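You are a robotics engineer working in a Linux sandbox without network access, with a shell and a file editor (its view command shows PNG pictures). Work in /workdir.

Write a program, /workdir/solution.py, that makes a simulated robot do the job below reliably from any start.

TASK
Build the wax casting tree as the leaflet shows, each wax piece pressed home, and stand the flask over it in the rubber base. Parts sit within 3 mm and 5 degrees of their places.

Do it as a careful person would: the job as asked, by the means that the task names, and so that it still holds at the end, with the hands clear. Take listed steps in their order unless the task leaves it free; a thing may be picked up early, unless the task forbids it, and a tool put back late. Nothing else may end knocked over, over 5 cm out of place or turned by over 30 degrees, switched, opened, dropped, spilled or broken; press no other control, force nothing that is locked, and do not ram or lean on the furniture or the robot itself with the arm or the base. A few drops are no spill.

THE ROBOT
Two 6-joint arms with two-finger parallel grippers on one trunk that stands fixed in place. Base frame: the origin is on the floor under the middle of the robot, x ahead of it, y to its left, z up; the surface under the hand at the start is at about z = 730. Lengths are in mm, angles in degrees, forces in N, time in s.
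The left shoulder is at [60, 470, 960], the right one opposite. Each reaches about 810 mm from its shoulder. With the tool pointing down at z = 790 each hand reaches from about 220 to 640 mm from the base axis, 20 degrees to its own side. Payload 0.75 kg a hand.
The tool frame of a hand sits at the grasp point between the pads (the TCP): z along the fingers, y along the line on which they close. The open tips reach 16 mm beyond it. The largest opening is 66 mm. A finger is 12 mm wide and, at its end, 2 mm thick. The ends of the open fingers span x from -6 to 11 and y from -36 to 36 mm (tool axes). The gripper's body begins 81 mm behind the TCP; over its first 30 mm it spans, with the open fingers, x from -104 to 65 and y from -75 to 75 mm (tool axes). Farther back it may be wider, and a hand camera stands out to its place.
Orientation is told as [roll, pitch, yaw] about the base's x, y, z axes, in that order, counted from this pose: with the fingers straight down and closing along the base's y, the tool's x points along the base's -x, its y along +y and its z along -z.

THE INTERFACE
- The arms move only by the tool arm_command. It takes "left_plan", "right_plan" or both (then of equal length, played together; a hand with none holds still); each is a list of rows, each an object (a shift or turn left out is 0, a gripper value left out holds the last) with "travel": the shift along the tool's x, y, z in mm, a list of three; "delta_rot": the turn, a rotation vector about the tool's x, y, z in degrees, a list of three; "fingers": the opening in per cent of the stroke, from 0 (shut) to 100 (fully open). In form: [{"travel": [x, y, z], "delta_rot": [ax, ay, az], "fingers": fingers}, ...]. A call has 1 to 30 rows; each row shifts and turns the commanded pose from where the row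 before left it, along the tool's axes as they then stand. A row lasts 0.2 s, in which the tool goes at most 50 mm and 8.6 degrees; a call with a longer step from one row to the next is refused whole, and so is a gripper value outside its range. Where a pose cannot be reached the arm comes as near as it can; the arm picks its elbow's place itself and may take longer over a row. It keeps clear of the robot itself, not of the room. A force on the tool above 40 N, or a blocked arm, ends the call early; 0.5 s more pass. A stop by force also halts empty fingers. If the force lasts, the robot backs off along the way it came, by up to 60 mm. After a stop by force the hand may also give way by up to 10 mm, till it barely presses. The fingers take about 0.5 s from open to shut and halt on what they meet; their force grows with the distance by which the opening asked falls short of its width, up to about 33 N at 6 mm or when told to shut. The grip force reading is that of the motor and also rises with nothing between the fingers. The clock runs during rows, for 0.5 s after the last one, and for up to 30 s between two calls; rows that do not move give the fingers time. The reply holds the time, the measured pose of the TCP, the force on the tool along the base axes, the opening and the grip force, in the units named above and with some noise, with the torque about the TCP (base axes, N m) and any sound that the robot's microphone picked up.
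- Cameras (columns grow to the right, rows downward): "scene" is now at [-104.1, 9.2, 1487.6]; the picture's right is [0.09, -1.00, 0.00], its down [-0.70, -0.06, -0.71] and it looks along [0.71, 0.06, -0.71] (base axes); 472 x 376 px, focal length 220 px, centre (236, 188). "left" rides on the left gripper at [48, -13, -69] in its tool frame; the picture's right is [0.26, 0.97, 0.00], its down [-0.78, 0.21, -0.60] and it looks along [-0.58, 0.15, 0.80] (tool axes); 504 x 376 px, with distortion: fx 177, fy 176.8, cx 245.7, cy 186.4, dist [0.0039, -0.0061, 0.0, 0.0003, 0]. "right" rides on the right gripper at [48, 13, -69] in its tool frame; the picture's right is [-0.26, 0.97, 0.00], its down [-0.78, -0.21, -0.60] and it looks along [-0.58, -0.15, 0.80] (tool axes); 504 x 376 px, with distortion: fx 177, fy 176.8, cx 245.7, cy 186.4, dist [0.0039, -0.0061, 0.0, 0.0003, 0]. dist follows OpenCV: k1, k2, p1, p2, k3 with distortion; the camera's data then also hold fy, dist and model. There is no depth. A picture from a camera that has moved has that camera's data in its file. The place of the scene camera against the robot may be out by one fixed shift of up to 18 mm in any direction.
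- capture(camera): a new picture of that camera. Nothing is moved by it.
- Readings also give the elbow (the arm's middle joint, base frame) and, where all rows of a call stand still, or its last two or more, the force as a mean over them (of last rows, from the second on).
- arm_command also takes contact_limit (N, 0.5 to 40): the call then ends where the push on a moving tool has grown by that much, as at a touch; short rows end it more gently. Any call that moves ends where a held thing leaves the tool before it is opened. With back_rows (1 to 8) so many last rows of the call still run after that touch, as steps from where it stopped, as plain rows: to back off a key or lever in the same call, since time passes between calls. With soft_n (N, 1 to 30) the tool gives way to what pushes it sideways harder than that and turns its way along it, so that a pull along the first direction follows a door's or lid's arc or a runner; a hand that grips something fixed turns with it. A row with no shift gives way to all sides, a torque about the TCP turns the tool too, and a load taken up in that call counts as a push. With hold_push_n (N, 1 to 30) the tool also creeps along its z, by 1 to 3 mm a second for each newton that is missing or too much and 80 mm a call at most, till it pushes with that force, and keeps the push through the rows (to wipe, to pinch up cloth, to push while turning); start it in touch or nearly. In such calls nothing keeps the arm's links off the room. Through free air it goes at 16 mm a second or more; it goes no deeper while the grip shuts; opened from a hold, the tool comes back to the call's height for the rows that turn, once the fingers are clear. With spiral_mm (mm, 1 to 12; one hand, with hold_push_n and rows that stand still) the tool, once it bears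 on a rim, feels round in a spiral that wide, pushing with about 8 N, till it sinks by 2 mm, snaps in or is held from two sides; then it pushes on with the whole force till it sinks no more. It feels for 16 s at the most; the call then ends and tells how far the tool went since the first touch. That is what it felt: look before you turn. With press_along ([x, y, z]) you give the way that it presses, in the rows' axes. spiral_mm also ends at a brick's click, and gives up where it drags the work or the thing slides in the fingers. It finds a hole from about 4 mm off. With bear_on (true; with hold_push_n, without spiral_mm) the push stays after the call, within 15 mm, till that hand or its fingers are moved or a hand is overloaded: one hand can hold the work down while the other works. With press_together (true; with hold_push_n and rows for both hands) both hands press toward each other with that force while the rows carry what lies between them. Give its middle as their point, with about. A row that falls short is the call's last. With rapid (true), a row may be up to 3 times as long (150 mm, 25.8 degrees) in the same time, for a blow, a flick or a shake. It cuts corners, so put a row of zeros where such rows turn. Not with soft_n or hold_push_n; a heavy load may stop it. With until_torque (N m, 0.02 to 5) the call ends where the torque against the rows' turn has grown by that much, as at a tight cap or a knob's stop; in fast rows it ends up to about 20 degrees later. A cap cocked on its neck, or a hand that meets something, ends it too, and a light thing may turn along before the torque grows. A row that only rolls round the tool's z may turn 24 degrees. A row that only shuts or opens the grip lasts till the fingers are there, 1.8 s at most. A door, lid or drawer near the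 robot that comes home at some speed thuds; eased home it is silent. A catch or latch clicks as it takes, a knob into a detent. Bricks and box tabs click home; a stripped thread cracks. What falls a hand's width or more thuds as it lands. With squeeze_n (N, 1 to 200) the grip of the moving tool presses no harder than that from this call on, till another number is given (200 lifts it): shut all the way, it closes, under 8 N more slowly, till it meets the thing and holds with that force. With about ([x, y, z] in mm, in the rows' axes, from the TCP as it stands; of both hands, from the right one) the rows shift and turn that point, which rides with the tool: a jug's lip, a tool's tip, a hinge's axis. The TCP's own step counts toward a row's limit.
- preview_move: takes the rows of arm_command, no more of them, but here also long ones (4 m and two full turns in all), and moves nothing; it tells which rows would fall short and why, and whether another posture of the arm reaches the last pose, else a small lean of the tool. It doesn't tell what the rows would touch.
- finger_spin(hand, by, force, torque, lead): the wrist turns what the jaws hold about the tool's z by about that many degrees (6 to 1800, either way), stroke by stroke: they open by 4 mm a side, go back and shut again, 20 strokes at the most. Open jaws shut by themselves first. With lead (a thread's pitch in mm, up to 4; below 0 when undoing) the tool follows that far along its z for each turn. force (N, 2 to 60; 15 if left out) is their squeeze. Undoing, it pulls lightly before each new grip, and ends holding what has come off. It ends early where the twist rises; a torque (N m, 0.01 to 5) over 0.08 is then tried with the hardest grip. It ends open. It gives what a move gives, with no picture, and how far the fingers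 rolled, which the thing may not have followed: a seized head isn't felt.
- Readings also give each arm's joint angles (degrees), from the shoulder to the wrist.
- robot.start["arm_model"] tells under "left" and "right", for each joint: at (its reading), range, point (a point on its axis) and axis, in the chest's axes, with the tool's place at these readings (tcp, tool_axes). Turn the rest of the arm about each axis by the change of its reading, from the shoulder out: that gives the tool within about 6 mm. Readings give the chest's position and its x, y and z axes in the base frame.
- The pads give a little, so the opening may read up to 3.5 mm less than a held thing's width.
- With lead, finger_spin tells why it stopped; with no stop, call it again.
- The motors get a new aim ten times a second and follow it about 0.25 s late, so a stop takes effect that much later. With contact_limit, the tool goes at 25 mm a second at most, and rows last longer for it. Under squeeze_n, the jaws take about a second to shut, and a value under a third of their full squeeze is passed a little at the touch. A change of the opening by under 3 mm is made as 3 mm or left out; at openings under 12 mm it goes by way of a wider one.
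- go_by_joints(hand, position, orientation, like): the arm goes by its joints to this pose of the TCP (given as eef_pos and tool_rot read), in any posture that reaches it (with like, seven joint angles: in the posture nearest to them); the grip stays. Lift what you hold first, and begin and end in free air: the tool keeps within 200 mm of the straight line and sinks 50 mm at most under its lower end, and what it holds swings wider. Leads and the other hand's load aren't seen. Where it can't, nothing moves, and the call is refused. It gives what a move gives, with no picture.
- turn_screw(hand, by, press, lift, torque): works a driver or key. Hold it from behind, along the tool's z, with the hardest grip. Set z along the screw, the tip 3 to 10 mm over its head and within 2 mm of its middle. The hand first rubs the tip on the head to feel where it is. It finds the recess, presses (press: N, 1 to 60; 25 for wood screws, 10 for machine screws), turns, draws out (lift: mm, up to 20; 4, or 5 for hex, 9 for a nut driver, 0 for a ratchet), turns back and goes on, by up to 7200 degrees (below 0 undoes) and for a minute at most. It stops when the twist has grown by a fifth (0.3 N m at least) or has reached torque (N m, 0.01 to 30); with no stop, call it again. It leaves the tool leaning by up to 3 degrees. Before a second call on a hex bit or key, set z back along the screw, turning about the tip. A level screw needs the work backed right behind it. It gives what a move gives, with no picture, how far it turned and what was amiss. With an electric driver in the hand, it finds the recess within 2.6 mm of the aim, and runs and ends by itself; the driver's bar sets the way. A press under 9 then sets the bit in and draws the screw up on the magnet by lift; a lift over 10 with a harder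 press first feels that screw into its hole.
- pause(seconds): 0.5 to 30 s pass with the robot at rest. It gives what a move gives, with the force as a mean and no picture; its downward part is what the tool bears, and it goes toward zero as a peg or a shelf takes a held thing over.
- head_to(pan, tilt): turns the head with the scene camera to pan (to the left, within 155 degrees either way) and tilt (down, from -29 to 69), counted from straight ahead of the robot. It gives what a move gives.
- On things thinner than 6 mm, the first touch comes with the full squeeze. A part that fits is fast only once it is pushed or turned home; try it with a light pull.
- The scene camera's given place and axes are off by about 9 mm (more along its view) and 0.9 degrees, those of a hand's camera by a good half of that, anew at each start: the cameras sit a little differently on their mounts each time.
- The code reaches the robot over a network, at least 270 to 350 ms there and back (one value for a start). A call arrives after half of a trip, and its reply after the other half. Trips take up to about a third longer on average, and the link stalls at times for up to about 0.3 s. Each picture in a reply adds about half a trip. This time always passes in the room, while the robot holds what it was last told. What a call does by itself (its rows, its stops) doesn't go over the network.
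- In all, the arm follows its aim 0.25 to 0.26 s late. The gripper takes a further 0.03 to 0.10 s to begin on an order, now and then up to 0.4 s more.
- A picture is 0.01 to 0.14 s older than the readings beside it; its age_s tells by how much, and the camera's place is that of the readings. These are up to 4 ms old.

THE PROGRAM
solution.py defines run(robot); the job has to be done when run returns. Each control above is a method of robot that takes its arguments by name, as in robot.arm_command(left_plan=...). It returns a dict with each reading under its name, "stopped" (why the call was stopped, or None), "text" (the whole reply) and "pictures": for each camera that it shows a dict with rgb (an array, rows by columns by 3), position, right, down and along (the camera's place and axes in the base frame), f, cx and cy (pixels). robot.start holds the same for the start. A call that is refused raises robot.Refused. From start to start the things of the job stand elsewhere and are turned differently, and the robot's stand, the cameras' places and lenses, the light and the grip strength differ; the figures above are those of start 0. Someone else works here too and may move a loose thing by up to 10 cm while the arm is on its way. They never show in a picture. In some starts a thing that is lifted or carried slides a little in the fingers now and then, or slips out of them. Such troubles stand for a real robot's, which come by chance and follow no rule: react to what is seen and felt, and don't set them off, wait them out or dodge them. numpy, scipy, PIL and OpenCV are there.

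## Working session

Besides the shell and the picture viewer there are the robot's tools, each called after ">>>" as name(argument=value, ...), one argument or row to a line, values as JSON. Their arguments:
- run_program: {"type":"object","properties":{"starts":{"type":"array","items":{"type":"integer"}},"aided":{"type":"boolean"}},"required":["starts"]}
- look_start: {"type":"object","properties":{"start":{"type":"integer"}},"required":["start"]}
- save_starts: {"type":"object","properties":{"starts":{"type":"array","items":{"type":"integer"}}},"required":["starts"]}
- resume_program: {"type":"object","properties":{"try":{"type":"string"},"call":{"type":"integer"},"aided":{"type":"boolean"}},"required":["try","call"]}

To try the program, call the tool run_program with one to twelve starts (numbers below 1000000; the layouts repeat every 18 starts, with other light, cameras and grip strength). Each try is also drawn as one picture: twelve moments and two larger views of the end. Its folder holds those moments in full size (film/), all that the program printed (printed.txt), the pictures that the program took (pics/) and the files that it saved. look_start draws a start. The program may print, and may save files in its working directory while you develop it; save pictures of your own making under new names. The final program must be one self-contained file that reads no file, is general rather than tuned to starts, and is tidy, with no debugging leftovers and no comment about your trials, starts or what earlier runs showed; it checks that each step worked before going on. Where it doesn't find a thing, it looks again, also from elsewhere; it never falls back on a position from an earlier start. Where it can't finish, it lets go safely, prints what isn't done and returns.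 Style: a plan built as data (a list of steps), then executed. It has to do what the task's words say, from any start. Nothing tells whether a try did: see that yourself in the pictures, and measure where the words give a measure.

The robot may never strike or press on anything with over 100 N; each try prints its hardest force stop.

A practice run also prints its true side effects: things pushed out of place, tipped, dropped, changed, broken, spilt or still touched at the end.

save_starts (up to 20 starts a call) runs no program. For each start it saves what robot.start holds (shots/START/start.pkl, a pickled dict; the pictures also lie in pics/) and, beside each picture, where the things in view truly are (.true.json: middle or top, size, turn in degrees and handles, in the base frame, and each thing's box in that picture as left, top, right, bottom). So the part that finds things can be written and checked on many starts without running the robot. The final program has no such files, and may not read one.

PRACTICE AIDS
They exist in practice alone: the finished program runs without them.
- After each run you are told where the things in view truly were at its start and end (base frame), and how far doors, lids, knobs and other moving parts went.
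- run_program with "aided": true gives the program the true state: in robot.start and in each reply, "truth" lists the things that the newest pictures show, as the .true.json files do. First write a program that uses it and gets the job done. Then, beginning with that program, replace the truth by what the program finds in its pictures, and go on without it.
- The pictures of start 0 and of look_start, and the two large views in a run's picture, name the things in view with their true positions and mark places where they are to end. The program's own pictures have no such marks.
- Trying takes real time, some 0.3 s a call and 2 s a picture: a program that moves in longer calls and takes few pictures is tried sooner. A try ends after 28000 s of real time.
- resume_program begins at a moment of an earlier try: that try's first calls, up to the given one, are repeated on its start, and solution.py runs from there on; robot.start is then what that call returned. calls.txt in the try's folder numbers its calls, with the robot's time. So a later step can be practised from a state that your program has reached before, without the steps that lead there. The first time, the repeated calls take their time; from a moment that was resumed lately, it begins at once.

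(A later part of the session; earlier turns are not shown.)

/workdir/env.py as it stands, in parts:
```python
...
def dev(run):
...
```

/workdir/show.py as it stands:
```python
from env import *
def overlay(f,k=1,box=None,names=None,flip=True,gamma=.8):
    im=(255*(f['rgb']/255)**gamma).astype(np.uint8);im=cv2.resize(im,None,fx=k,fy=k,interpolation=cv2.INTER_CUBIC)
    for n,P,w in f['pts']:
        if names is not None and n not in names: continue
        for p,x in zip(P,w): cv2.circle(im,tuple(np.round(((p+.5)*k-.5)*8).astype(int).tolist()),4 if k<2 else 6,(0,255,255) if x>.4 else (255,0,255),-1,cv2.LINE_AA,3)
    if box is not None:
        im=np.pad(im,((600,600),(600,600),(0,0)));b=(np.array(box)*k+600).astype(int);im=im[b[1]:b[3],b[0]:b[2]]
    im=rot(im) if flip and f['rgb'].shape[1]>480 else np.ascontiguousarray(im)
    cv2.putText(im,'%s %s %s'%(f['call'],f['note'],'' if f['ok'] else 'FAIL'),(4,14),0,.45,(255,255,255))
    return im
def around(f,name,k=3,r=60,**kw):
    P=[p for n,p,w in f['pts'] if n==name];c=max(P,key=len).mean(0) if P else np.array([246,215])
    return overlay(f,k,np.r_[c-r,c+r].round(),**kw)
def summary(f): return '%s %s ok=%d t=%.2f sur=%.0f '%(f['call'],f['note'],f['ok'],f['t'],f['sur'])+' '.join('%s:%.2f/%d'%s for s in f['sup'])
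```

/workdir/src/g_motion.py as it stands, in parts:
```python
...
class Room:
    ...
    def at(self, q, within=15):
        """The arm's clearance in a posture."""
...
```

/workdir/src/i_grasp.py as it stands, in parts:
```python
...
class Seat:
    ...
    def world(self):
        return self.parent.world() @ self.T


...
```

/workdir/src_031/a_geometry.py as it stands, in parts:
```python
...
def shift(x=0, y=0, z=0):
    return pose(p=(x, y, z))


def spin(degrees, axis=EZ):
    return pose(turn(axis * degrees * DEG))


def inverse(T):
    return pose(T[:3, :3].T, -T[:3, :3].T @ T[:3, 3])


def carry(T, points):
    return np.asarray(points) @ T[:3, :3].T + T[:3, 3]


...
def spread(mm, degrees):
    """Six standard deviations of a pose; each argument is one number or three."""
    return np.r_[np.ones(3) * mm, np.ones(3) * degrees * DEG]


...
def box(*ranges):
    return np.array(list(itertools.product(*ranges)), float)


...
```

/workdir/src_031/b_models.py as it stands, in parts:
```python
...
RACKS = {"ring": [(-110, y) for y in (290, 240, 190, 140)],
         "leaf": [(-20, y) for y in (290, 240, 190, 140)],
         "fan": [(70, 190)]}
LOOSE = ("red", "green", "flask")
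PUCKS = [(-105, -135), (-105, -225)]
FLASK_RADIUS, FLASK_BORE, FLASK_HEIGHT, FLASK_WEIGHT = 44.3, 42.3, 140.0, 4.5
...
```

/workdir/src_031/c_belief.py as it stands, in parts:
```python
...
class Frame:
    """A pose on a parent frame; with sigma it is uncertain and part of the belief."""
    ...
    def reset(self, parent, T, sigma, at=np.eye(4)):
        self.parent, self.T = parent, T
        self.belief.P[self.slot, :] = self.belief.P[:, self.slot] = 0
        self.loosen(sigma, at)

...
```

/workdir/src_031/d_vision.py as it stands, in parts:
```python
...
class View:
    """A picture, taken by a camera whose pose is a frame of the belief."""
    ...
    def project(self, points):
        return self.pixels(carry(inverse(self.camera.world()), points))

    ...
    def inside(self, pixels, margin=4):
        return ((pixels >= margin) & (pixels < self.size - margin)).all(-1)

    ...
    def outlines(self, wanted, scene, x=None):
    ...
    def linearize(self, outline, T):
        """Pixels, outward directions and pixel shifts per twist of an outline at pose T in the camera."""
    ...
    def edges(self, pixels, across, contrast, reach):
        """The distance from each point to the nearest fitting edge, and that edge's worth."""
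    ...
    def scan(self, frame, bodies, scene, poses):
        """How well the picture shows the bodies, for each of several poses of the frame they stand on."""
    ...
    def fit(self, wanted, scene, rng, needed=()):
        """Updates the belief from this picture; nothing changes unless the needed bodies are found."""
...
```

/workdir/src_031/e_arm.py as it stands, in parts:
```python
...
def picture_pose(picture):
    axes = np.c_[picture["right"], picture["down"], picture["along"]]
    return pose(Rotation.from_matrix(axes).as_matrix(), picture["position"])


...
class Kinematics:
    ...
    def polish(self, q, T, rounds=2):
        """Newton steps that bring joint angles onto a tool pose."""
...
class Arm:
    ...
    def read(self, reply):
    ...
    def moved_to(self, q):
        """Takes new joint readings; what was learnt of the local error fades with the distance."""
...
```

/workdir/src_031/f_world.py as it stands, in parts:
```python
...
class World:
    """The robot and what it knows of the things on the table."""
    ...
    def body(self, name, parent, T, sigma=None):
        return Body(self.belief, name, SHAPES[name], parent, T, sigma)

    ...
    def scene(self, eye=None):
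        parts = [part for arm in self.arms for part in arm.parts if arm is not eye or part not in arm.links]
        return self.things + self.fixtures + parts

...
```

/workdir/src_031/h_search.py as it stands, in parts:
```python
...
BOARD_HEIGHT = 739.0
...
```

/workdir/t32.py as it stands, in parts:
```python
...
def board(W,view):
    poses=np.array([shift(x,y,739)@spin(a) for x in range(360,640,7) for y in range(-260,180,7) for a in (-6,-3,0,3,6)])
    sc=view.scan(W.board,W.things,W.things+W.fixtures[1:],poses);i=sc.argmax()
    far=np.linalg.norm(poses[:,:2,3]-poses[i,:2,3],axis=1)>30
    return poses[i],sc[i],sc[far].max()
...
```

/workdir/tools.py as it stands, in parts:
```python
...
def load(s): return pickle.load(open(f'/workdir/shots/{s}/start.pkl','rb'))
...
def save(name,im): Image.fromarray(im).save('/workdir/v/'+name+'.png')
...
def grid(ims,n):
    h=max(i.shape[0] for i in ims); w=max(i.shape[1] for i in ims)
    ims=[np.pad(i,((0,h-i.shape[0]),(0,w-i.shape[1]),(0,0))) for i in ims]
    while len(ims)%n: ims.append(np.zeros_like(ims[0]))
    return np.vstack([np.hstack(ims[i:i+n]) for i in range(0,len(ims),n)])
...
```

View /workdir/v/a.png

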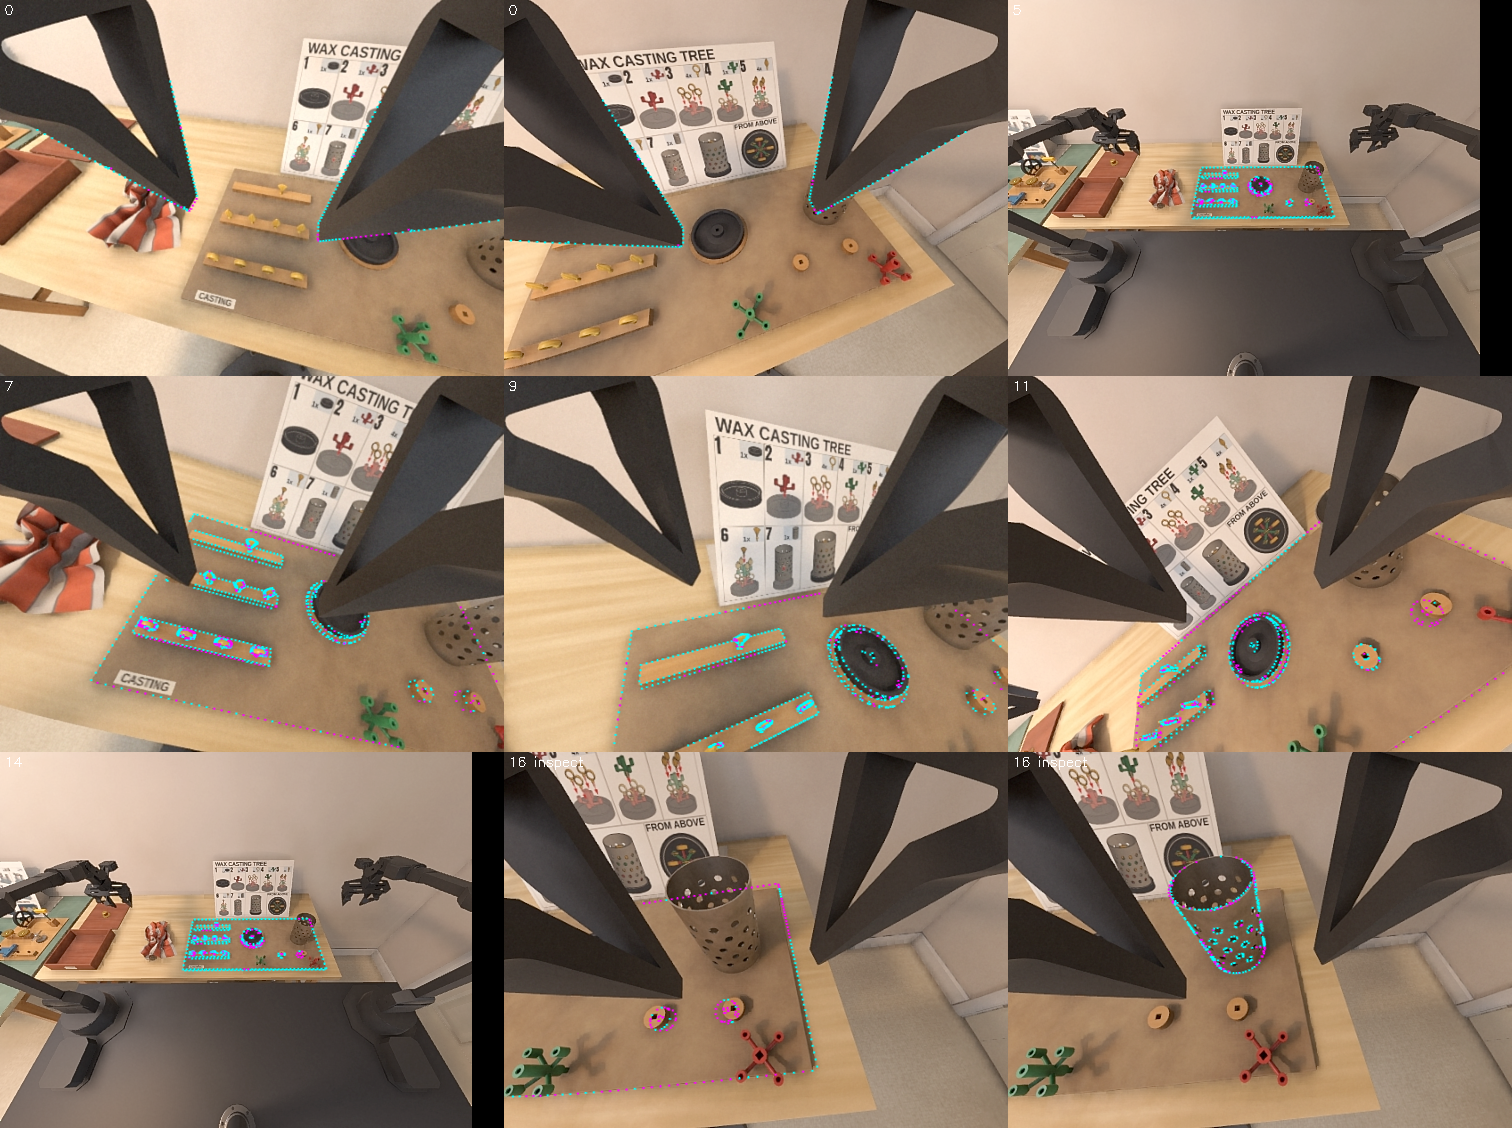

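```bash
cd /workdir && cat src/e_* && sed -n 48,75p src/c_*; cat replay.py
```

```text
# ---------------------------------------------------------------------------------------- arms

JOINTS = [0, 1, 3, 4, 5, 6]
TOOL_DOWN = np.diag([-1.0, 1.0, -1.0])
FULL_GAP = 66.0
STOPS = np.array([180, 69.5, 180, 180, 180, 180])


def picture_pose(picture):
    axes = np.c_[picture["right"], picture["down"], picture["along"]]
    return pose(Rotation.from_matrix(axes).as_matrix(), picture["position"])


def within_limits(q):
    return ((q > [-100, -60, 21, -150, 12, -168]) & (q < [100, 67, 150, 150, 120, 168])).all(-1)


class Kinematics:
    """A six-joint arm with a spherical wrist, as the robot's own model describes it."""

    def __init__(self, model, chest):
        self.at, self.range = np.array(model["at"])[JOINTS], np.array(model["range"])[JOINTS]
        self.points, self.axes = np.array(model["point"])[JOINTS] + chest, unit(np.array(model["axis"])[JOINTS])
        self.tool = pose(Rotation.from_matrix(np.array(model["tool_axes"]).T).as_matrix(), model["tcp"] + chest)
        self.tool, self.points, self.axes = self.chain(np.zeros(6))
        self.at = np.zeros(6)
        self.shoulder, elbow, wrist = self.points[[1, 2, 4]]
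        self.upper, self.fore = elbow - self.shoulder, wrist - elbow
        self.wrist = carry(inverse(self.tool), wrist)
        self.signs = np.sign([self.axes[0, 2], self.axes[3] @ self.fore, self.axes[5] @ self.fore])

    def chain(self, q):
        """The tool's pose and each joint's point and axis."""
        T, points, axes = np.eye(4), [], []
        for point, axis, angle in zip(self.points, self.axes, (q - self.at) * DEG):
            points.append(carry(T, point))
            axes.append(T[:3, :3] @ axis)
            R = turn(axis * angle)
            T = T @ pose(R, point - R @ point)
        return T @ self.tool, np.array(points), np.array(axes)

    def forward(self, q):
        return self.chain(q)[0]

    def solve(self, poses):
        """Joint angles, elbow up and wrist bent down, for tool poses; NaN where out of reach."""
        poses = np.reshape(poses, (-1, 4, 4))
        x, y, z = (poses[:, :3, :3] @ self.wrist + poses[:, :3, 3] - self.shoulder).T
        a, b, far = np.linalg.norm(self.upper), np.linalg.norm(self.fore), np.sqrt(x * x + y * y + z * z)
        rise, azimuth = np.arctan2(z, np.hypot(x, y)), np.arctan2(y, x)
        upper = rise + np.arccos(np.clip((a * a + far * far - b * b) / (2 * a * far), -1, 1))
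        fore = rise - np.arccos(np.clip((b * b + far * far - a * a) / (2 * b * far), -1, 1))
        shoulder = np.arctan2(self.upper[2], self.upper[0]) - upper
        pitch = np.arctan2(self.fore[2], self.fore[0]) - fore
        forearm = Rotation.from_euler("ZY", np.c_[azimuth, pitch])
        wrist = forearm.inv() * Rotation.from_matrix(poses[:, :3, :3] @ self.tool[:3, :3].T)
        roll, bend, spin_ = wrist.as_euler("ZYZ").T
        q = np.c_[azimuth * self.signs[0], shoulder, pitch - shoulder,
                  roll * self.signs[1], bend, spin_ * self.signs[2]] / DEG
        q[far > a + b - 1] = np.nan
        return q

    def polish(self, q, T, rounds=2):
        """Newton steps that bring joint angles onto a tool pose."""
        for _ in range(rounds):
            now, points, axes = self.chain(q)
            J = np.vstack([np.cross(axes, now[:3, 3] - points).T, 200 * axes.T])
            error = np.r_[T[:3, 3] - now[:3, 3], 200 * Rotation.from_matrix(T[:3, :3] @ now[:3, :3].T).as_rotvec()]
            q = q + J.T @ np.linalg.solve(J @ J.T + 25 * np.eye(6), error) / DEG
        return q


class Joints:
    """The end of an arm's chain: the joint readings, their offsets and their flex under gravity."""

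    def __init__(self, belief, kinematics):
        self.belief, self.kinematics = belief, kinematics
        self.q, self.errors = np.zeros(6), np.zeros(10)
        self.slot = belief.add(self, np.r_[np.full(6, 1.3), np.full(4, 0.5)] * DEG)
        self.cache = None, None

    def absorb(self, x):
        self.errors = self.errors + x / DEG

    def effects(self, q):
        """The change of each joint angle for each error."""
        upper, fore = np.sin(q[1] * DEG), np.sin((q[1] + q[2]) * DEG)
        ahead, (roll, bend) = np.cos((q[1] + q[2]) * DEG), q[3:5] * DEG
        hand = fore * np.cos(bend) + ahead * np.sin(bend) * np.cos(roll)
        loads = [(0.6 * upper + 0.4 * fore + 0.1 * hand), 0.8 * fore + 0.2 * hand,
                 -fore * np.sin(bend) * np.sin(roll), fore * np.cos(bend) * np.cos(roll) + ahead * np.sin(bend)]
        return np.c_[np.eye(6), np.eye(6)[:, 1:5] * loads]

    def offset(self, q):
        return self.effects(q) @ self.errors

    def chain(self, x=None):
        q = self.q + self.effects(self.q) @ (self.errors if x is None else self.errors + x[self.slot] / DEG)
        if not np.array_equal(q, self.cache[0]):
            self.cache = q, self.kinematics.chain(q)
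        return self.cache[1]

    def world(self, x=None):
        return self.chain(x)[0]

    def jacobian(self):
        _, points, axes = self.chain()
        J = np.zeros((6, len(self.belief.P)))
        J[:, self.slot] = np.vstack([np.cross(points, axes).T, axes.T]) @ self.effects(self.q)
        return J


# Each joint is a spring (N m a degree) between its aim and its angle. Within a band of lag (degrees)
# friction holds it and it only creeps (time constant in s); the readings show a share of that friction.
STIFFNESS = np.array([3.5, 3.75, 7.3, 1.1, 2.4, 0.9])
BAND = np.array([[-0.125, -1.5, -0.39, -0.19, -0.2, -0.18], [0.125, 0.89, 0.31, 0.19, 0.2, 0.18]])
CREEP = np.array([10, 50, 10, 12, 12, 12])
FRICTION_SHOWN = 0.57
NUDGES = np.array(list(itertools.product(range(-3, 4), repeat=3)))
WANDER = spread(0.5, 0.15)
FINGERS = [finger(side) for side in (-1, 1)]
FINGER_COVERS = [finger(side, grow=0.9) for side in (-1, 1)]
HOUSING = Shape((ROBOT, [box((-27, 27), (-76, 76), (-128, -81)), box((-104, -20), (-23, 23), (-155, -88)),
                         post(0, 0, -235, -128, 32, sides=8)]))
LINK = Shape((ROBOT, [post(0, 0, -20, 320, 32, sides=8)]))


def finger_balls(shape):
    """Balls (x, y, z, radius) that trace the surface of a finger."""
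    balls = []
    for part in shape.parts:
        low, high = part.reshape(2, 4, 3)
        for share in np.linspace(0, 1, 10 if part[:, 2].max() > 0 else 2, endpoint=False):
            corners = low + share * (high - low)
            balls += [[*(a + b) / 2, 0] for a, b in itertools.combinations_with_replacement(corners, 2)]
    return np.unique(np.round(balls, 2), axis=0)


FINGER_BALLS = [finger_balls(shape) for shape in FINGERS]
HOUSING_BALLS = np.array([[x, y, z, 14] for x in (-14, 14) for y in range(-64, 65, 16) for z in (-94, -115)]
                         + [[x, y, z, 15] for x in (-91, -68, -40) for y in (-10, 10) for z in (-103, -124, -142)]
                         + [[0, 0, z, 36] for z in (-150, -175, -200)], float)


class Arm:
    """One arm with its gripper and camera."""

    def __init__(self, world, name):
        self.world, self.name, self.belief = world, name, world.belief
        start, belief = world.robot.start, world.belief
        self.kinematics = Kinematics(start["arm_model"][name], np.array(start["chest position"]))
        self.joints = Joints(belief, self.kinematics)
        self.tool = Frame(belief, self.joints, np.eye(4), WANDER)
        self.fingers = [Body(belief, "finger", shape, self.tool, np.eye(4)) for shape in FINGERS]
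        self.covers = [Body(belief, "finger", shape, self.tool, np.eye(4)) for shape in FINGER_COVERS]
        self.links = [Body(belief, "link", LINK, None, np.eye(4)) for _ in range(2)]
        self.housing = Body(belief, "housing", HOUSING, self.tool, np.eye(4))
        self.parts = self.covers + [self.housing] + self.links
        self.move, self.weight, self.droop = None, 0, np.zeros(6)
        self.read(start)
        self.mount = inverse(self.kinematics.forward(self.q)) @ picture_pose(start["pictures"][name])
        self.camera = Frame(belief, self.tool, self.mount, spread((3, 3, 8), 0.5))
        self.command = self.q.copy()
        View(start["pictures"][name], self.camera).fit(self.fingers, self.fingers, world.rng)

    @property
    def q(self):
        return self.joints.q

    @property
    def held(self):
        return self.move and self.move.body

    def read(self, reply):
        R = Rotation.from_euler("xyz", reply[self.name + "_tool_rot"], degrees=True).as_matrix() @ TOOL_DOWN
        angles = np.array(reply[self.name + "_joint angles"])[JOINTS]
        self.moved_to(self.kinematics.polish(angles, pose(R, reply[self.name + "_eef_pos"])))
        self.gap = reply[self.name + "_finger_gap"]
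        self.force = np.array(reply.get(self.name + "_mean force", reply[self.name + "_force"]))
        _, points, axes = self.joints.chain()
        torques = np.cross(axes, points[4] - points) @ self.force / 1000 + axes @ reply[self.name + "_torque"]
        self.lag = -(torques / STIFFNESS + self.droop) / FRICTION_SHOWN
        for side, plain, cover in zip((-1, 1), self.fingers, self.covers):
            plain.T = cover.T = shift(y=side * self.gap / 2)

    def moved_to(self, q):
        """Takes new joint readings; what was learnt of the local error fades with the distance."""
        kept, slot, P = np.exp(-np.linalg.norm(q - self.q) / 60), self.tool.slot, self.belief.P
        P[slot, :] *= kept
        P[:, slot] *= kept
        self.tool.loosen(WANDER * np.sqrt(1 - kept ** 2))
        self.tool.T, self.joints.q = twist(kept * untwist(self.tool.T)), q
        _, points, axes = self.joints.chain()
        for link, a, b in zip(self.links, points[[1, 2]], points[[2, 4]]):
            link.T = pose(np.c_[np.cross(axes[1], unit(b - a)), axes[1], unit(b - a)], a)

    def view(self):
        picture = self.world.ask("capture", camera=self.name)["pictures"][self.name]
        self.moved_to(self.kinematics.polish(self.q, picture_pose(picture) @ inverse(self.mount)))
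        return View(picture, self.camera)

    def pose_at(self, q):
        return self.kinematics.forward(q + self.joints.offset(q)) @ self.tool.T

    def angles_for(self, poses):
        """The joint readings at which the tool truly stands at these poses; NaN where it cannot."""
        q = self.kinematics.solve(poses @ inverse(self.tool.T)) - self.joints.offset(self.q)
        q[~within_limits(q)] = np.nan
        return q

    def exact(self, T):
        q = self.kinematics.solve(T @ inverse(self.tool.T))[0]
        if np.isnan(q).any():
            raise Trouble(f"the {self.name} arm cannot reach")
        q = self.kinematics.polish(q, T @ inverse(self.tool.T))
        return q - self.joints.offset(q - self.joints.offset(q))

    def balls(self, q, gap, load=()):
        """Points and radii that cover the arm and the balls of its load."""
        T, points, _ = self.kinematics.chain(q + self.joints.offset(q))
        x, y, z = self.camera.T[:3, 3]
        local = np.vstack([FINGER_BALLS[0] - [0, gap / 2, 0, 0], FINGER_BALLS[1] + [0, gap / 2, 0, 0], HOUSING_BALLS,
                           [[self.mount[0, 3] + 6, self.mount[1, 3], self.mount[2, 3] - 7, 15], [x, y, z, 4]],
                           np.reshape(load, (-1, 4))])
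        links = np.vstack([np.linspace(points[4], points[2], 8), np.linspace(points[2], points[1], 8)[1:5]])
        return (np.vstack([carry(T @ self.tool.T, local[:, :3]), links]),
                np.r_[local[:, 3], np.full(len(links), 38)])

    def droop_at(self, q):
        """How far ahead each joint has to be aimed to bear the weight of the held thing."""
        if not self.weight:
            return np.zeros(6)
        T, points, axes = self.kinematics.chain(q)
        levers = np.cross(axes, carry(T @ self.held.T, self.held.shape.middle) - points)[:, 2]
        return self.weight * levers / 1000 / STIFFNESS

    def send(self, commands, gap=None):
        """Plays joint commands, a row for each; tells whether all of them ran."""
        rows, last = [], self.kinematics.forward(self.command + self.droop)
        for command in commands:
            self.droop = self.droop_at(command)
            goal = self.kinematics.forward(command + self.droop)
            step = untwist(inverse(last) @ goal)
            count = int(max(np.linalg.norm(step[:3]) / 49, np.linalg.norm(step[3:]) / DEG / 8.4)) + 1
            for left in range(count, 0, -1):
                step = untwist(inverse(last) @ goal) / left
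                step[:3] = step[:3].round(1)
                rows.append({"travel": step[:3].tolist(), "delta_rot": (step[3:] / DEG).tolist()})
                last = last @ twist(step)
        if gap is not None:
            rows[0]["fingers"] = float(np.clip(100 * gap / FULL_GAP, 0, 100))
        self.command = np.array(commands[-1])
        return self.play(rows, last)

    def play(self, rows, goal):
        for first in range(0, len(rows), 30):
            reply = self.world.ask("arm_command", **{self.name + "_plan": rows[first:first + 30]})
            if reply["stopped"] or "out of reach" in reply["text"]:
                self.command = self.q - self.droop
                return False
        self.command = self.kinematics.polish(self.command + self.droop, goal) - self.droop
        return True

    def follow(self, path, gap=None, relax=True):
        """Moves along a joint path, aiming ahead of each joint by as much as its friction needs."""
        aims, lag = [], np.clip(self.command - self.q, *BAND)
        for before, q in zip([self.q, *path], path):
            lag = np.clip(lag + (q - before) * 20, *BAND)
            aims.append(q + lag)
        lead = int(abs(aims[0][1] - path[0][1] - self.command[1] + self.q[1]) / 0.8)
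        aims = list(np.linspace(self.command, aims[0], lead + 2)[1:]) + aims[1:]
        done = self.send(aims + [aims[-1]] + [path[-1] if relax else aims[-1]] * 3, gap)
        self.trim()
        return done

    def trim(self):
        """In free air and without a weight the force readings tell where the joints are really aimed."""
        if not self.weight and (np.abs(self.lag - np.clip(self.lag, *BAND)) < 0.4).all():
            self.command += 0.4 * (self.q + self.lag - self.command)

    def levers(self, point):
        """The shift of a point of the hand for one degree of each joint."""
        _, points, axes = self.joints.chain()
        return np.cross(axes, point - points).T * DEG

    def per_mm(self, q):
        """The turn of each joint that shifts the tool by one mm along each axis."""
        T, points, axes = self.kinematics.chain(q)
        return np.linalg.inv(np.vstack([np.cross(axes, T[:3, 3] - points).T * DEG, axes.T]))[:, :3]

    def nudge(self, point, error, weights):
        """Shifts the aim so that slip and creep will carry a point of the hand by `error`.

        The aim is not turned, as the robot follows small turns only coarsely.
        """
        T, per_mm = self.joints.world(), self.per_mm(self.q)
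        lag, best = (self.lag + self.command - self.q) / 2, np.zeros(3)
        band = np.minimum(BAND[0], lag), np.maximum(BAND[1], lag)
        for size in (3, 1, 0.3, 0.1):
            shifts = best + size * NUDGES
            lags = lag + shifts @ per_mm.T
            moves = lags - np.clip(lags, *band) * np.exp(-2 / CREEP)
            misses = (moves @ self.levers(point).T - error) * weights
            best = shifts[((misses ** 2).sum(1) + 0.01 * (shifts ** 2).sum(1)).argmin()]
        travel = (best @ T[:3, :3]).round(1)
        goal = self.kinematics.forward(self.command + self.droop) @ shift(*travel)
        if not self.play([{"travel": travel.tolist()}, {}, {}], goal):
            raise Trouble(f"the {self.name} arm was stopped")

    def press(self, goal, point, force, sway=0):
        """Aims at a pose such that a point of the hand bears straight down, wiggling by sway (mm) to free it."""
        goal = self.exact(goal)
        torques = self.levers(point).T @ (-force * EZ) / DEG / 1000
        aim = goal + torques / STIFFNESS + np.clip((goal - self.q) * 5, *BAND)
        wiggle = np.vstack([circle(0.5 * sway, 5), circle(sway, 5)[1:]]) if sway else np.zeros((1, 2))
        aims = [aim + self.per_mm(aim)[:, :2] @ side for side in wiggle]
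        self.send([np.minimum(q, STOPS) for q in [(self.command + aim) / 2, *aims, aim, aim]])

    def slacken(self):
        self.send(list(np.linspace(self.command, self.q, 4)[1:]) + [self.q] * 2)

    def grip(self, gap, rest=3):
        self.send([self.command] * rest, gap)

    def glide(self, a, b, speed=30):
        """A joint path from a to b that starts and ends gently; speed is in mm a row."""
        step = untwist(inverse(self.kinematics.forward(a)) @ self.kinematics.forward(b))
        length = max(np.linalg.norm(step[:3]), 5.5 * np.linalg.norm(step[3:]) / DEG, 4.5 * np.abs(b - a).max())
        share = np.linspace(0, 1, int(1.3 * length / speed) + 3)[1:]
        return list(a + np.outer(share - 0.6 * np.sin(2 * np.pi * share) / (2 * np.pi), b - a))

    def slide(self, goal, step=5, relax=True):
        """Moves the tool along a straight line; step is in mm a row."""
        start = self.tool.world()
        way = untwist(inverse(start) @ goal)
        count = int(max(np.linalg.norm(way[:3]), 2 * np.linalg.norm(way[3:]) / DEG) / step) + 1
        if not self.follow([self.exact(between(start, goal, (i + 1) / count)) for i in range(count)], relax=relax):
            raise Trouble(f"the {self.name} arm was stopped")


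def lean(azimuth, tilt, roll=0):
    """The tool pointing down, tilted towards an azimuth with its camera beneath, then rolled."""
    return spin(azimuth) @ spin(-tilt, EY) @ pose(TOOL_DOWN) @ spin(roll)


        J = self.parent.jacobian() if self.parent else np.zeros((6, len(self.belief.P)))
        if self.slot is not None:
            J[:, self.slot] += adjoint(self.world())
        return J

    def doubt(self, other):
        """The standard deviations of this frame's pose against another frame."""
        J = adjoint(inverse(self.world())) @ (self.jacobian() - other.jacobian())
        return np.sqrt(np.diag(J @ self.belief.P @ J.T))

    def loosen(self, sigma, at=np.eye(4)):
        """Allows for an unknown movement, told in the axes of the local pose `at`."""
        A = adjoint(at) * sigma
        self.belief.P[self.slot, self.slot] += A @ A.T

    def reset(self, parent, T, sigma, at=np.eye(4)):
        self.parent, self.T = parent, T
        self.belief.P[self.slot, :] = self.belief.P[:, self.slot] = 0
        self.loosen(sigma, at)

    def attach(self, parent):
        """Hands the frame over to another parent without moving it."""
        T, F = self.world(), np.eye(len(self.belief.P))
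        F[self.slot] = adjoint(inverse(T)) @ (self.jacobian() - parent.jacobian())
        self.belief.P = F @ self.belief.P @ F.T
        self.parent, self.T = parent, inverse(parent.world()) @ T

    def pin(self, T, sigma, at=np.eye(4)):
from env import *
import cProfile,pstats
class Done(BaseException): pass
class Replay:
    class Refused(Exception): pass
    def __init__(s,run,upto): s.log=dev(run)['log'];s.start=s.log[0][2];s.i=0;s.upto=upto
    def __getattr__(s,n):
        def f(**k):
            s.i+=1
            if s.i>=min(s.upto,len(s.log)) or s.log[s.i][0]!=n: print('stop at',s.i,n);raise Done
            return s.log[s.i][2]
        return f
if __name__=='__main__':
    r=Replay(sys.argv[1],int(sys.argv[2]));p=cProfile.Profile();p.enable()
    try: run(r)
    except Done: pass
    p.disable();pstats.Stats(p).sort_stats('cumtime').print_stats(28)
```

```bash
cd /workdir && export OMP_NUM_THREADS=1 OPENBLAS_NUM_THREADS=1; ls runs/*/dev.pkl | sed 's/runs.//;s/.dev.pkl//' | tr '\n' ' '; cat > t81.py <<'E'
from show import *
import collections
for run in ['032_start37','032_start40','032_start24','034_start42','034_start43','034_start47','034_start49','034_start54','034_start45']:
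    D=dev(run);v=[]
    for f in D['fits']:
        s=dict((n,(a,b)) for n,a,b in f['sup'])
        if 'board' in s and f['rgb'].shape[1]>480 and s['board'][1]>60 and f['ok']: v.append((f['call'],s['board'][0]))
    v=np.array(v);print(run,len(v),'first',v[:6,1],'pct',np.percentile(v[:,1],[0,1,5,25,50,90]),'low',[(int(a),b) for a,b in v if b<.35][:12])
E
python3 t81.py
```

```text
009_start12 010_start12 011_start12 012_start12 013_start12 014_start12 015_start12 016_start12 017_start12 018_start12 019_start12 020_start12 021_start1 021_start10 021_start13 021_start17 021_start3 021_start4 021_start5 021_start7 022_start1 022_start10 022_start17 022_start3 022_start4 023_start12 024_start1 024_start11 024_start12 024_start26 024_start32 024_start7 025_start1 025_start12 025_start26 025_start32 026_start22 026_start24 026_start29 026_start38 027_start24 027_start38 028_start24 028_start33 029_start24 029_start33 030_start24 030_start36 031_start24 031_start36 032_start24 032_start37 032_start40 032_start43 034_start42 034_start43 034_start45 034_start47 034_start49 034_start54 032_start37 144 first [0.51 0.74 0.62 0.66 0.7  0.59] pct [0.33 0.37 0.41 0.52 0.65 0.79] low [(453, np.float64(0.33))]
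032_start40 172 first [0.68 0.58 0.53 0.56 0.31 0.65] pct [0.31 0.4  0.49 0.65 0.7  0.79] low [(20, np.float64(0.31))]
032_start24 146 first [0.71 0.67 0.69 0.69 0.67 0.7 ] pct [0.24 0.33 0.45 0.55 0.69 0.8 ] low [(266, np.float64(0.3)), (463, np.float64(0.24))]
034_start42 179 first [0.62 0.62 0.59 0.53 0.72 0.69] pct [0.29 0.31 0.4  0.56 0.66 0.75] low [(254, np.float64(0.32)), (273, np.float64(0.32)), (288, np.float64(0.29)), (291, np.float64(0.29)), (298, np.float64(0.32)), (298, np.float64(0.32))]
034_start43 158 first [0.63 0.61 0.7  0.32 0.74 0.73] pct [0.25 0.32 0.41 0.55 0.65 0.8 ] low [(16, np.float64(0.32)), (296, np.float64(0.32)), (307, np.float64(0.25))]
034_start47 193 first [0.63 0.61 0.42 0.53 0.62 0.27] pct [0.27 0.31 0.5  0.66 0.73 0.84] low [(23, np.float64(0.27)), (34, np.float64(0.29)), (36, np.float64(0.31))]
034_start49 143 first [0.65 0.71 0.45 0.51 0.47 0.43] pct [0.09 0.28 0.43 0.54 0.65 0.77] low [(33, np.float64(0.33)), (35, np.float64(0.27)), (37, np.float64(0.09)), (40, np.float64(0.29))]
034_start54 173 first [0.63 0.69 0.41 0.52 0.63 0.52] pct [0.38 0.41 0.45 0.63 0.74 0.83] low []
034_start45 137 first [0.64 0.74 0.54 0.34 0.16 0.1 ] pct [0.02 0.03 0.05 0.1  0.2  0.7 ] low [(16, np.float64(0.34)), (20, np.float64(0.16)), (22, np.float64(0.1)), (26, np.float64(0.18)), (29, np.float64(0.05)), (43, np.float64(0.18)), (45, np.float64(0.1)), (52, np.float64(0.2)), (54, np.float64(0.08)), (59, np.float64(0.06)), (62, np.float64(0.11)), (69, np.float64(0.03))]
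```

```bash
cd /workdir && export OMP_NUM_THREADS=1 OPENBLAS_NUM_THREADS=1; cat > t82.py <<'E'
from show import *
ims=[]
for run,calls in [('034_start47',(11,23,34)),('034_start49',(11,35,37)),('034_start54',(11,)),('034_start43',(16,)),('032_start40',(20,))]:
    D=dev(run)
    for c in calls:
        f=[f for f in D['fits'] if abs(f['call']-c)<=(1 if c==11 else 0) and f['rgb'].shape[1]>480][0];f['note']=run[4:];ims.append(overlay(f))
save('a',grid(ims,3))
E
python3 t82.py
```

```text
(no output)
```

View /workdir/v/a.png

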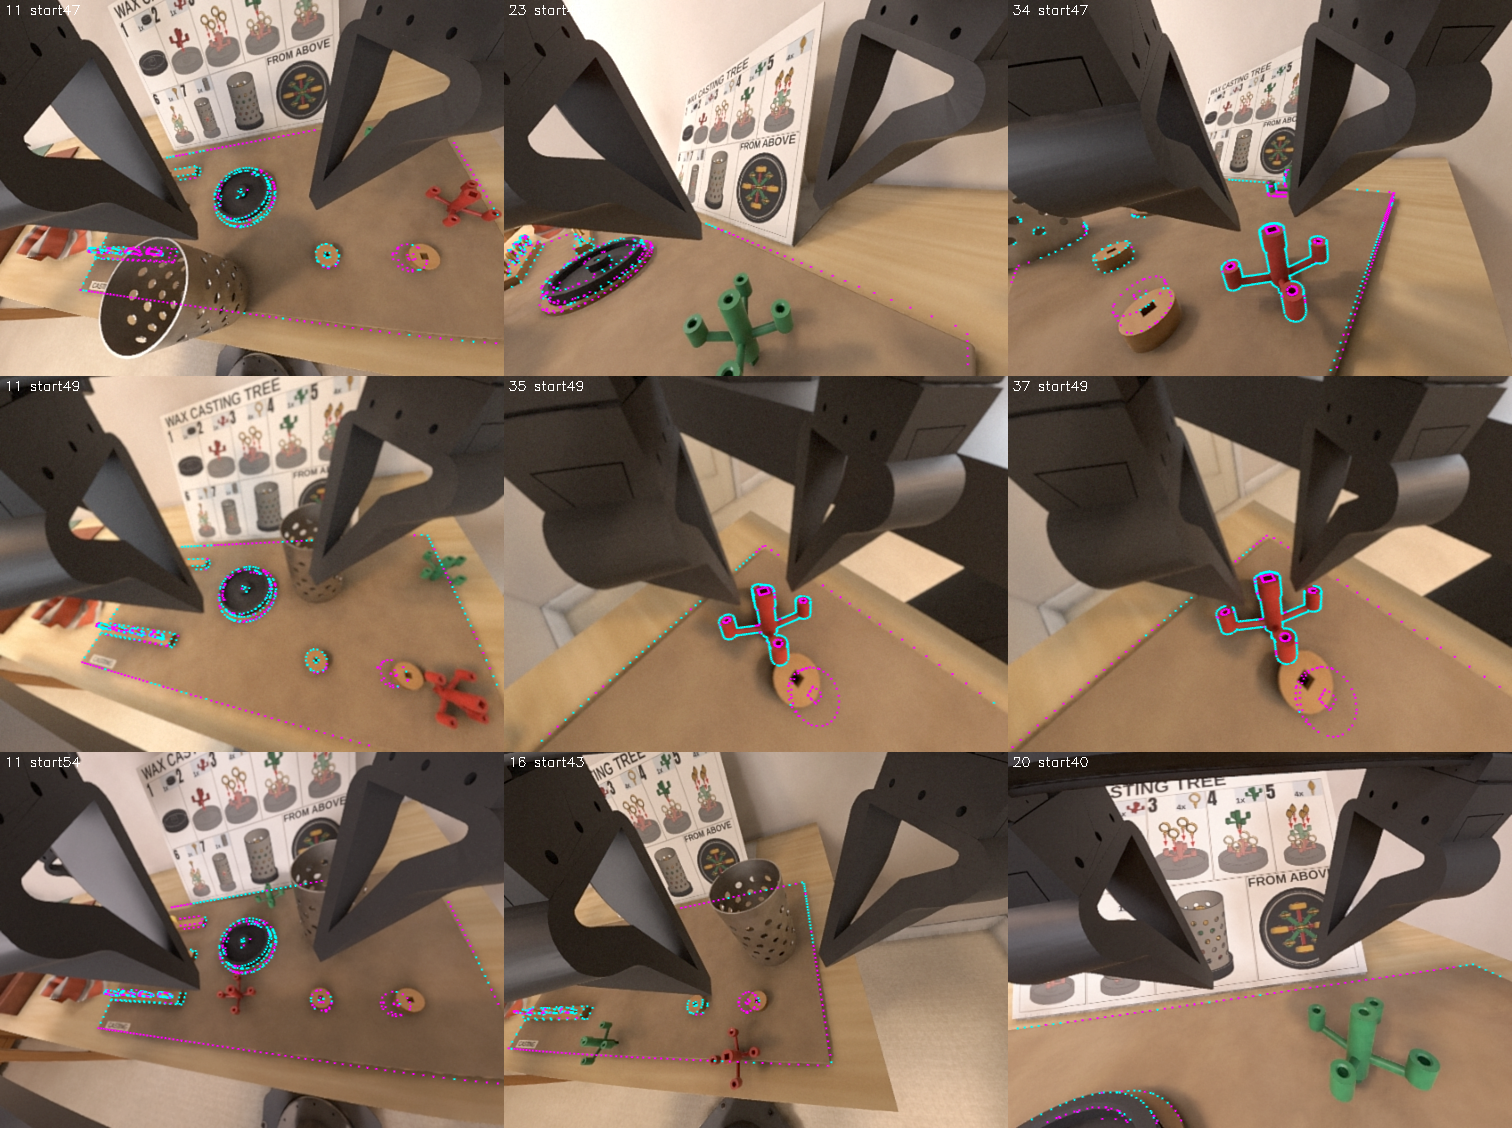

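```bash
cd /workdir && export OMP_NUM_THREADS=1 OPENBLAS_NUM_THREADS=1; cat > t83.py <<'E'
from show import *
# rectified top view of the board from well-fitted pictures
def rect(f,pic,z,x0,x1,y0,y1,res):
    B=dict(f['poses'])['board'];v=View(pic,Frame(None,None,f['cam']))
    xs=np.arange(x1,x0,-res);ys=np.arange(y1,y0,-res)
    P=box(xs,ys,[z]);px=v.project(carry(B,P))
    im=v.at(v.rgb,px.astype(np.float32)).reshape(len(xs),len(ys),3).copy()
    return im,(lambda x,y:(int(round((y1-y)/res)),int(round((x1-x)/res))))
ims=[]
for run in ['034_start47','034_start49','034_start54','034_start42','032_start37','032_start40']:
    D=dev(run);c=[]
    for f in D['fits']:
        if f['rgb'].shape[1]<480 or not f['ok'] or f['call']<30: continue
        s=dict((n,(a,b)) for n,a,b in f['sup'])
        if 'board' not in s or 'base' not in s or s['base'][0]<.6: continue
        B=dict(f['poses'])['board'];pic=[p for p in D['log'][f['call']][2]['pictures'].values()][0]
        v=View(pic,Frame(None,None,f['cam']));px=v.project(carry(B,np.array([[-105,-135,14],[-105,-235,14],[-105,-255,14]])))
        loc=carry(inverse(f['cam'])@B,np.array([-105,-235,14]))
        if v.inside(px).all() and loc[2]>0: c.append((np.linalg.norm(loc),f,pic))
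    c.sort(key=lambda t:t[0])
    for d,f,pic in c[:2]:
        im,m=rect(f,pic,14,-140,-70,-260,-100,.33)
        for y in (-135,-225,-235): cv2.drawMarker(im,m(-105,y),(0,255,255),0,10)
        cv2.putText(im,'%s %d %.0f'%(run,f['call'],d),(4,14),0,.45,(255,255,255));ims.append(im)
save('a',grid(ims,3))
E
python3 t83.py; cat shots/0/pics/000_scene.true.json | python3 -c "
import json,sys
for t in json.load(sys.stdin)['things']: print({k:v for k,v in t.items() if k!='box'})" | cut -c1-200
```

```text
{'name': 'steel casting flask', 'centre': [488.0, -87.0, 809.0], 'size': [89.0, 89.0, 140.0], 'yaw': 91.0, 'tilt': 0, 'foot_top_z': [739.0, 879.0]}
{'name': 'red wax tier', 'centre': [367.0, 65.0, 762.0], 'size': [64.0, 64.0, 46.0], 'yaw': -173.0, 'tilt': 0, 'foot_top_z': [739.0, 784.0]}
{'name': 'green wax tier', 'centre': [566.0, 19.0, 766.0], 'size': [46.0, 46.0, 54.0], 'yaw': 56.0, 'tilt': 0, 'foot_top_z': [739.0, 792.0]}
{'name': 'beeswax ring', 'centre': [360.0, 360.0, 762.0], 'size': [22.0, 7.0, 36.0], 'yaw': -90.0, 'tilt': 0, 'foot_top_z': [744.0, 780.0]}
{'name': 'beeswax ring', 'centre': [360.0, 310.0, 762.0], 'size': [22.0, 7.0, 36.0], 'yaw': -90.0, 'tilt': 0, 'foot_top_z': [744.0, 780.0]}
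{'name': 'beeswax ring', 'centre': [360.0, 260.0, 762.0], 'size': [22.0, 7.0, 36.0], 'yaw': -90.0, 'tilt': 0, 'foot_top_z': [744.0, 780.0]}
{'name': 'beeswax ring', 'centre': [360.0, 210.0, 762.0], 'size': [22.0, 7.0, 36.0], 'yaw': -90.0, 'tilt': 0, 'foot_top_z': [744.0, 780.0]}
{'name': 'beeswax leaf', 'centre': [450.0, 360.0, 765.0], 'size': [17.0, 7.0, 42.0], 'yaw': -90.0, 'tilt': 0, 'foot_top_z': [744.0, 786.0]}
{'name': 'beeswax leaf', 'centre': [450.0, 310.0, 765.0], 'size': [17.0, 7.0, 42.0], 'yaw': -90.0, 'tilt': 0, 'foot_top_z': [744.0, 786.0]}
{'name': 'beeswax leaf', 'centre': [450.0, 260.0, 765.0], 'size': [17.0, 7.0, 42.0], 'yaw': -90.0, 'tilt': 0, 'foot_top_z': [744.0, 786.0]}
{'name': 'beeswax leaf', 'centre': [450.0, 210.0, 765.0], 'size': [17.0, 7.0, 42.0], 'yaw': -90.0, 'tilt': 0, 'foot_top_z': [744.0, 786.0]}
{'name': 'beeswax fan', 'centre': [540.0, 260.0, 764.0], 'size': [22.0, 7.0, 40.0], 'yaw': -90.0, 'tilt': 0, 'foot_top_z': [744.0, 784.0]}
{'name': 'casting kit board', 'centre': [450.0, 70.0, 741.0], 'size': [660.0, 320.0, 23.0], 'yaw': -90.0, 'tilt': 0, 'foot_top_z': [730.0, 753.0]}
{'name': 'rubber sprue base', 'centre': [470.0, 70.0, 750.0], 'size': [104.0, 104.0, 22.0], 'yaw': -90.0, 'tilt': 0, 'foot_top_z': [739.0, 761.0]}
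{'name': 'striped cloth', 'centre': [465.0, 563.0, 757.0], 'corners': [[529.0, 641.0, 736.0], [338.0, 582.0, 742.0], [375.0, 445.0, 730.0], [596.0, 554.0, 739.0]], 'top_z': 797.0, 'own_corners': [[564
```

View /workdir/v/a.png

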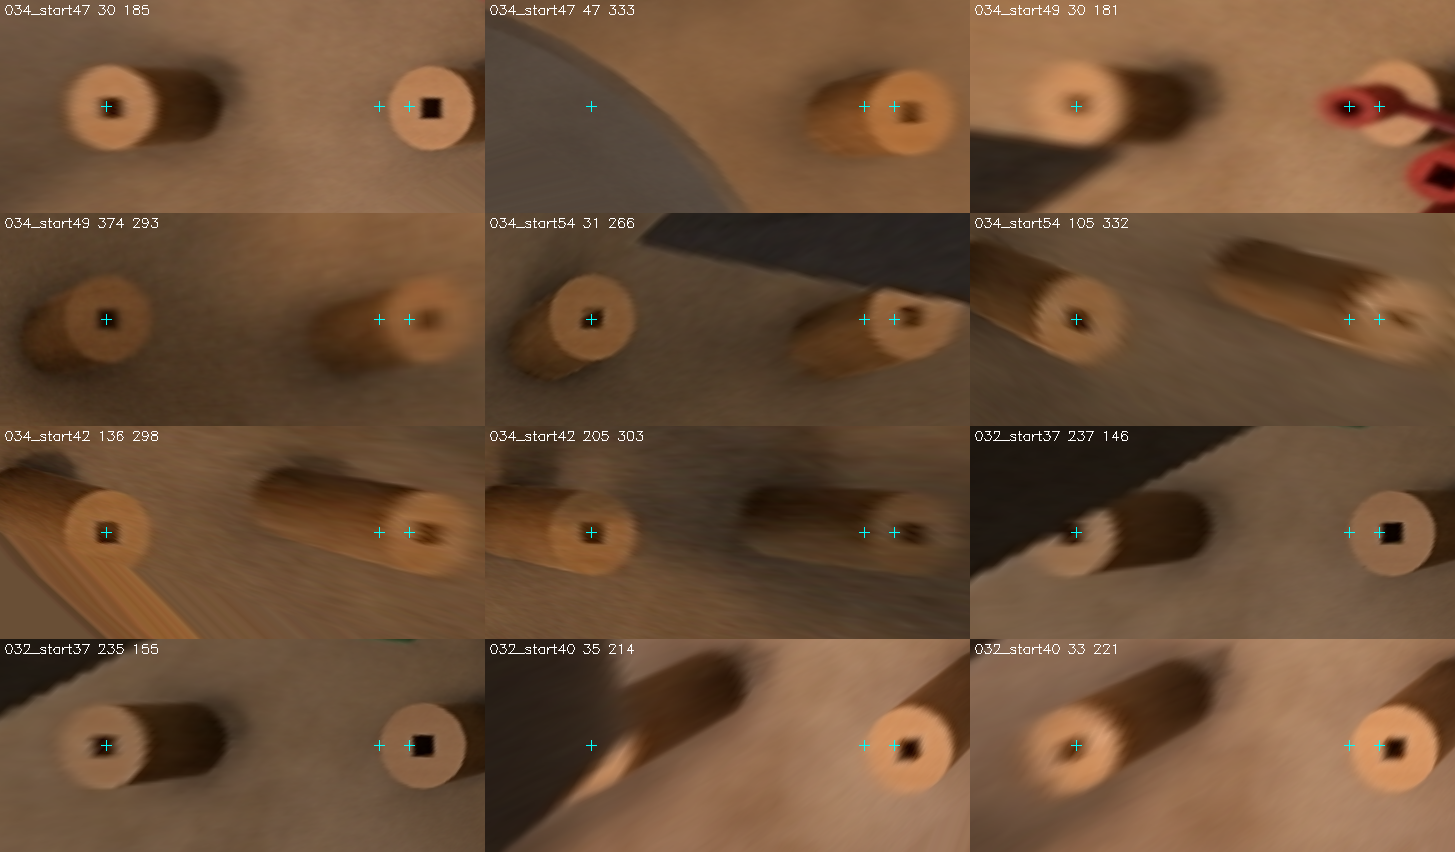

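```bash
cd /workdir && export OMP_NUM_THREADS=1 OPENBLAS_NUM_THREADS=1; sed -i 's/(-105, -225)/(-105, -240)/' src/b_models.py; cat > t84.py <<'E'
# replays the recorded calls up to the first pick, fitting each hand picture of the kit
from show import *
import env
class Rb2:
    class Refused(Exception): pass
def startup(run,seed,upto=None,keep=None):
    D=dev(run);L=D['log'];r=Rb2();r.start=L[0][2];W=World(r);W.rng=np.random.default_rng(seed);out=[]
    kit=[W.board,W.base]+[p for n in RACKS for p in W.stock[n]];fur=[W.body(n,W.board,np.eye(4)) for n in ('table','leaflet')]
    poses=np.array([shift(x,y,BOARD_HEIGHT)@spin(yaw) for x,y,yaw in box(range(340,680,7),range(-300,240,7),(-8,-4,0,4,8))])
    n=0
    for i,(name,k,rep) in enumerate(L[1:],1):
        for a in W.arms:
            if a.name+'_eef_pos' in rep: a.read(rep)
            if abs(a.gap-66)>3 and a.gap<20 and i>20 and n>6: return out
        if name!='capture': continue
        c=k['camera'];pic=rep['pictures'][c]
        if c=='scene':
            if W.head is None: W.head=Frame(W.belief,None,picture_pose(pic),spread((10,10,16),0.8));continue
            v=View(pic,W.head)
            if not W.things:
                W.board.T=poses[len(poses)//2];best=poses[v.scan(W.board,kit,kit+fur,poses).argmax()]
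                W.board.reset(None,best,spread((25,25,4),(0.1,0.1,2)));v.fit(kit,kit+fur,W.rng,[W.board]);W.things,W.fixtures=kit,W.fixtures+fur
            else: W.fit(v)
            continue
        a=W.left if c=='left' else W.right
        a.moved_to(a.kinematics.polish(a.q,picture_pose(pic)@inverse(a.mount)));v=View(pic,a.camera);W.fit(v,a)
        out.append('%s%.2f'%(c[0],W.board.support));n+=1
        if keep is not None:
            pts=[]
            for o in v.outlines(W.things,W.scene(a)):
                P,m,_=v.linearize(o,inverse(v.camera.world())@o.body.world());e,w=v.edges(P,m,o.contrast,1.5);pts.append((o.body.name,P,(w*(np.abs(e)<1))))
            keep.append(dict(call=i,rgb=v.rgb,ok=True,pts=pts,note=run[4:]))
        if n>=(upto or 8): return out
    return out
RUNS=['032_start37','032_start40','032_start24','032_start43','034_start42','034_start43','034_start47','034_start49','034_start54','034_start45','031_start36','029_start33','027_start38','026_start22','026_start29','025_start26','025_start32','025_start1','025_start12','024_start11','024_start7']
if __name__=='__main__':
    ims=[]
    for run in RUNS[int(sys.argv[1])::2]:
        keep=[];print(run,' '.join(startup(run,0,keep=keep)),'|',' '.join(startup(run,1,4)),flush=True);ims.append(overlay(keep[2]))
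    save('a'+sys.argv[1],grid(ims[:9],3))
E
python3 t84.py 0 > o1.txt & python3 t84.py 1 > o2.txt; wait; cat o1.txt o2.txt
```

```text
032_start37 l0.60 l0.76 r0.65 r0.68 r0.67 r0.60 r0.75 r0.72 | l0.57 l0.77 r0.66 r0.68
032_start24 l0.71 l0.68 r0.68 r0.70 l0.70 l0.75 r0.49 r0.76 | l0.72 l0.68 r0.68 r0.69
034_start42 l0.61 l0.63 r0.60 r0.55 l0.71 l0.66 r0.49 r0.72 | l0.62 l0.63 r0.60 r0.55
034_start47 l0.67 l0.64 r0.52 r0.52 r0.63 r0.61 r0.56 r0.53 | l0.66 l0.65 r0.51 r0.51
034_start54 l0.64 l0.68 r0.43 r0.60 l0.56 l0.55 l0.73 l0.63 | l0.64 l0.68 r0.43 r0.60
031_start36 l0.65 l0.64 r0.50 r0.61 l0.51 l0.53 l0.73 l0.64 | l0.67 l0.64 r0.50 r0.59
027_start38 l0.60 l0.74 r0.48 r0.32 r0.50 r0.13 r0.30 r0.59 | l0.60 l0.73 r0.49 r0.36
026_start29 l0.64 l0.62 r0.52 r0.47 r0.50 r0.44 r0.43 r0.44 | l0.64 l0.60 r0.48 r0.47
025_start32 l0.72 l0.84 r0.69 r0.58 r0.65 r0.71 r0.68 r0.69 | l0.71 l0.83 r0.70 r0.58
025_start12 l0.71 l0.71 r0.58 r0.59 r0.36 r0.04 l0.69 l0.66 | l0.71 l0.70 r0.60 r0.60
024_start7 l0.72 l0.60 r0.60 r0.48 r0.55 r0.70 r0.72 r0.64 | l0.72 l0.61 r0.61 r0.45
032_start40 l0.70 l0.60 r0.59 r0.64 r0.31 r0.65 r0.36 r0.43 | l0.71 l0.62 r0.59 r0.63
032_start43 l0.69 l0.60 r0.71 r0.43 r0.65 r0.51 r0.61 r0.35 | l0.69 l0.61 r0.69 r0.43
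034_start43 l0.67 l0.63 r0.70 r0.41 r0.74 r0.70 r0.65 r0.67 | l0.67 l0.62 r0.72 r0.42
034_start49 l0.66 l0.72 r0.49 r0.51 r0.36 r0.43 r0.68 r0.38 | l0.68 l0.72 r0.50 r0.53
034_start45 l0.68 l0.76 r0.60 r0.37 r0.16 r0.43 r0.13 r0.12 | l0.69 l0.77 r0.61 r0.34
029_start33 l0.79 l0.87 r0.66 r0.52 r0.82 r0.68 r0.06 r0.59 | l0.80 l0.83 r0.64 r0.52
026_start22 l0.73 l0.67 r0.47 r0.40 r0.49 r0.36 r0.40 r0.60 | l0.74 l0.67 r0.47 r0.39
025_start26 l0.68 l0.67 r0.56 r0.51 r0.79 r0.79 r0.75 r0.68 | l0.69 l0.68 r0.57 r0.51
025_start1 l0.72 l0.85 r0.55 r0.52 r0.76 r0.48 r0.64 r0.38 | l0.73 l0.85 r0.56 r0.53
024_start11 l0.61 l0.59 r0.69 r0.65 r0.61 r0.59 r0.68 r0.42 | l0.62 l0.58 r0.67 r0.65
```

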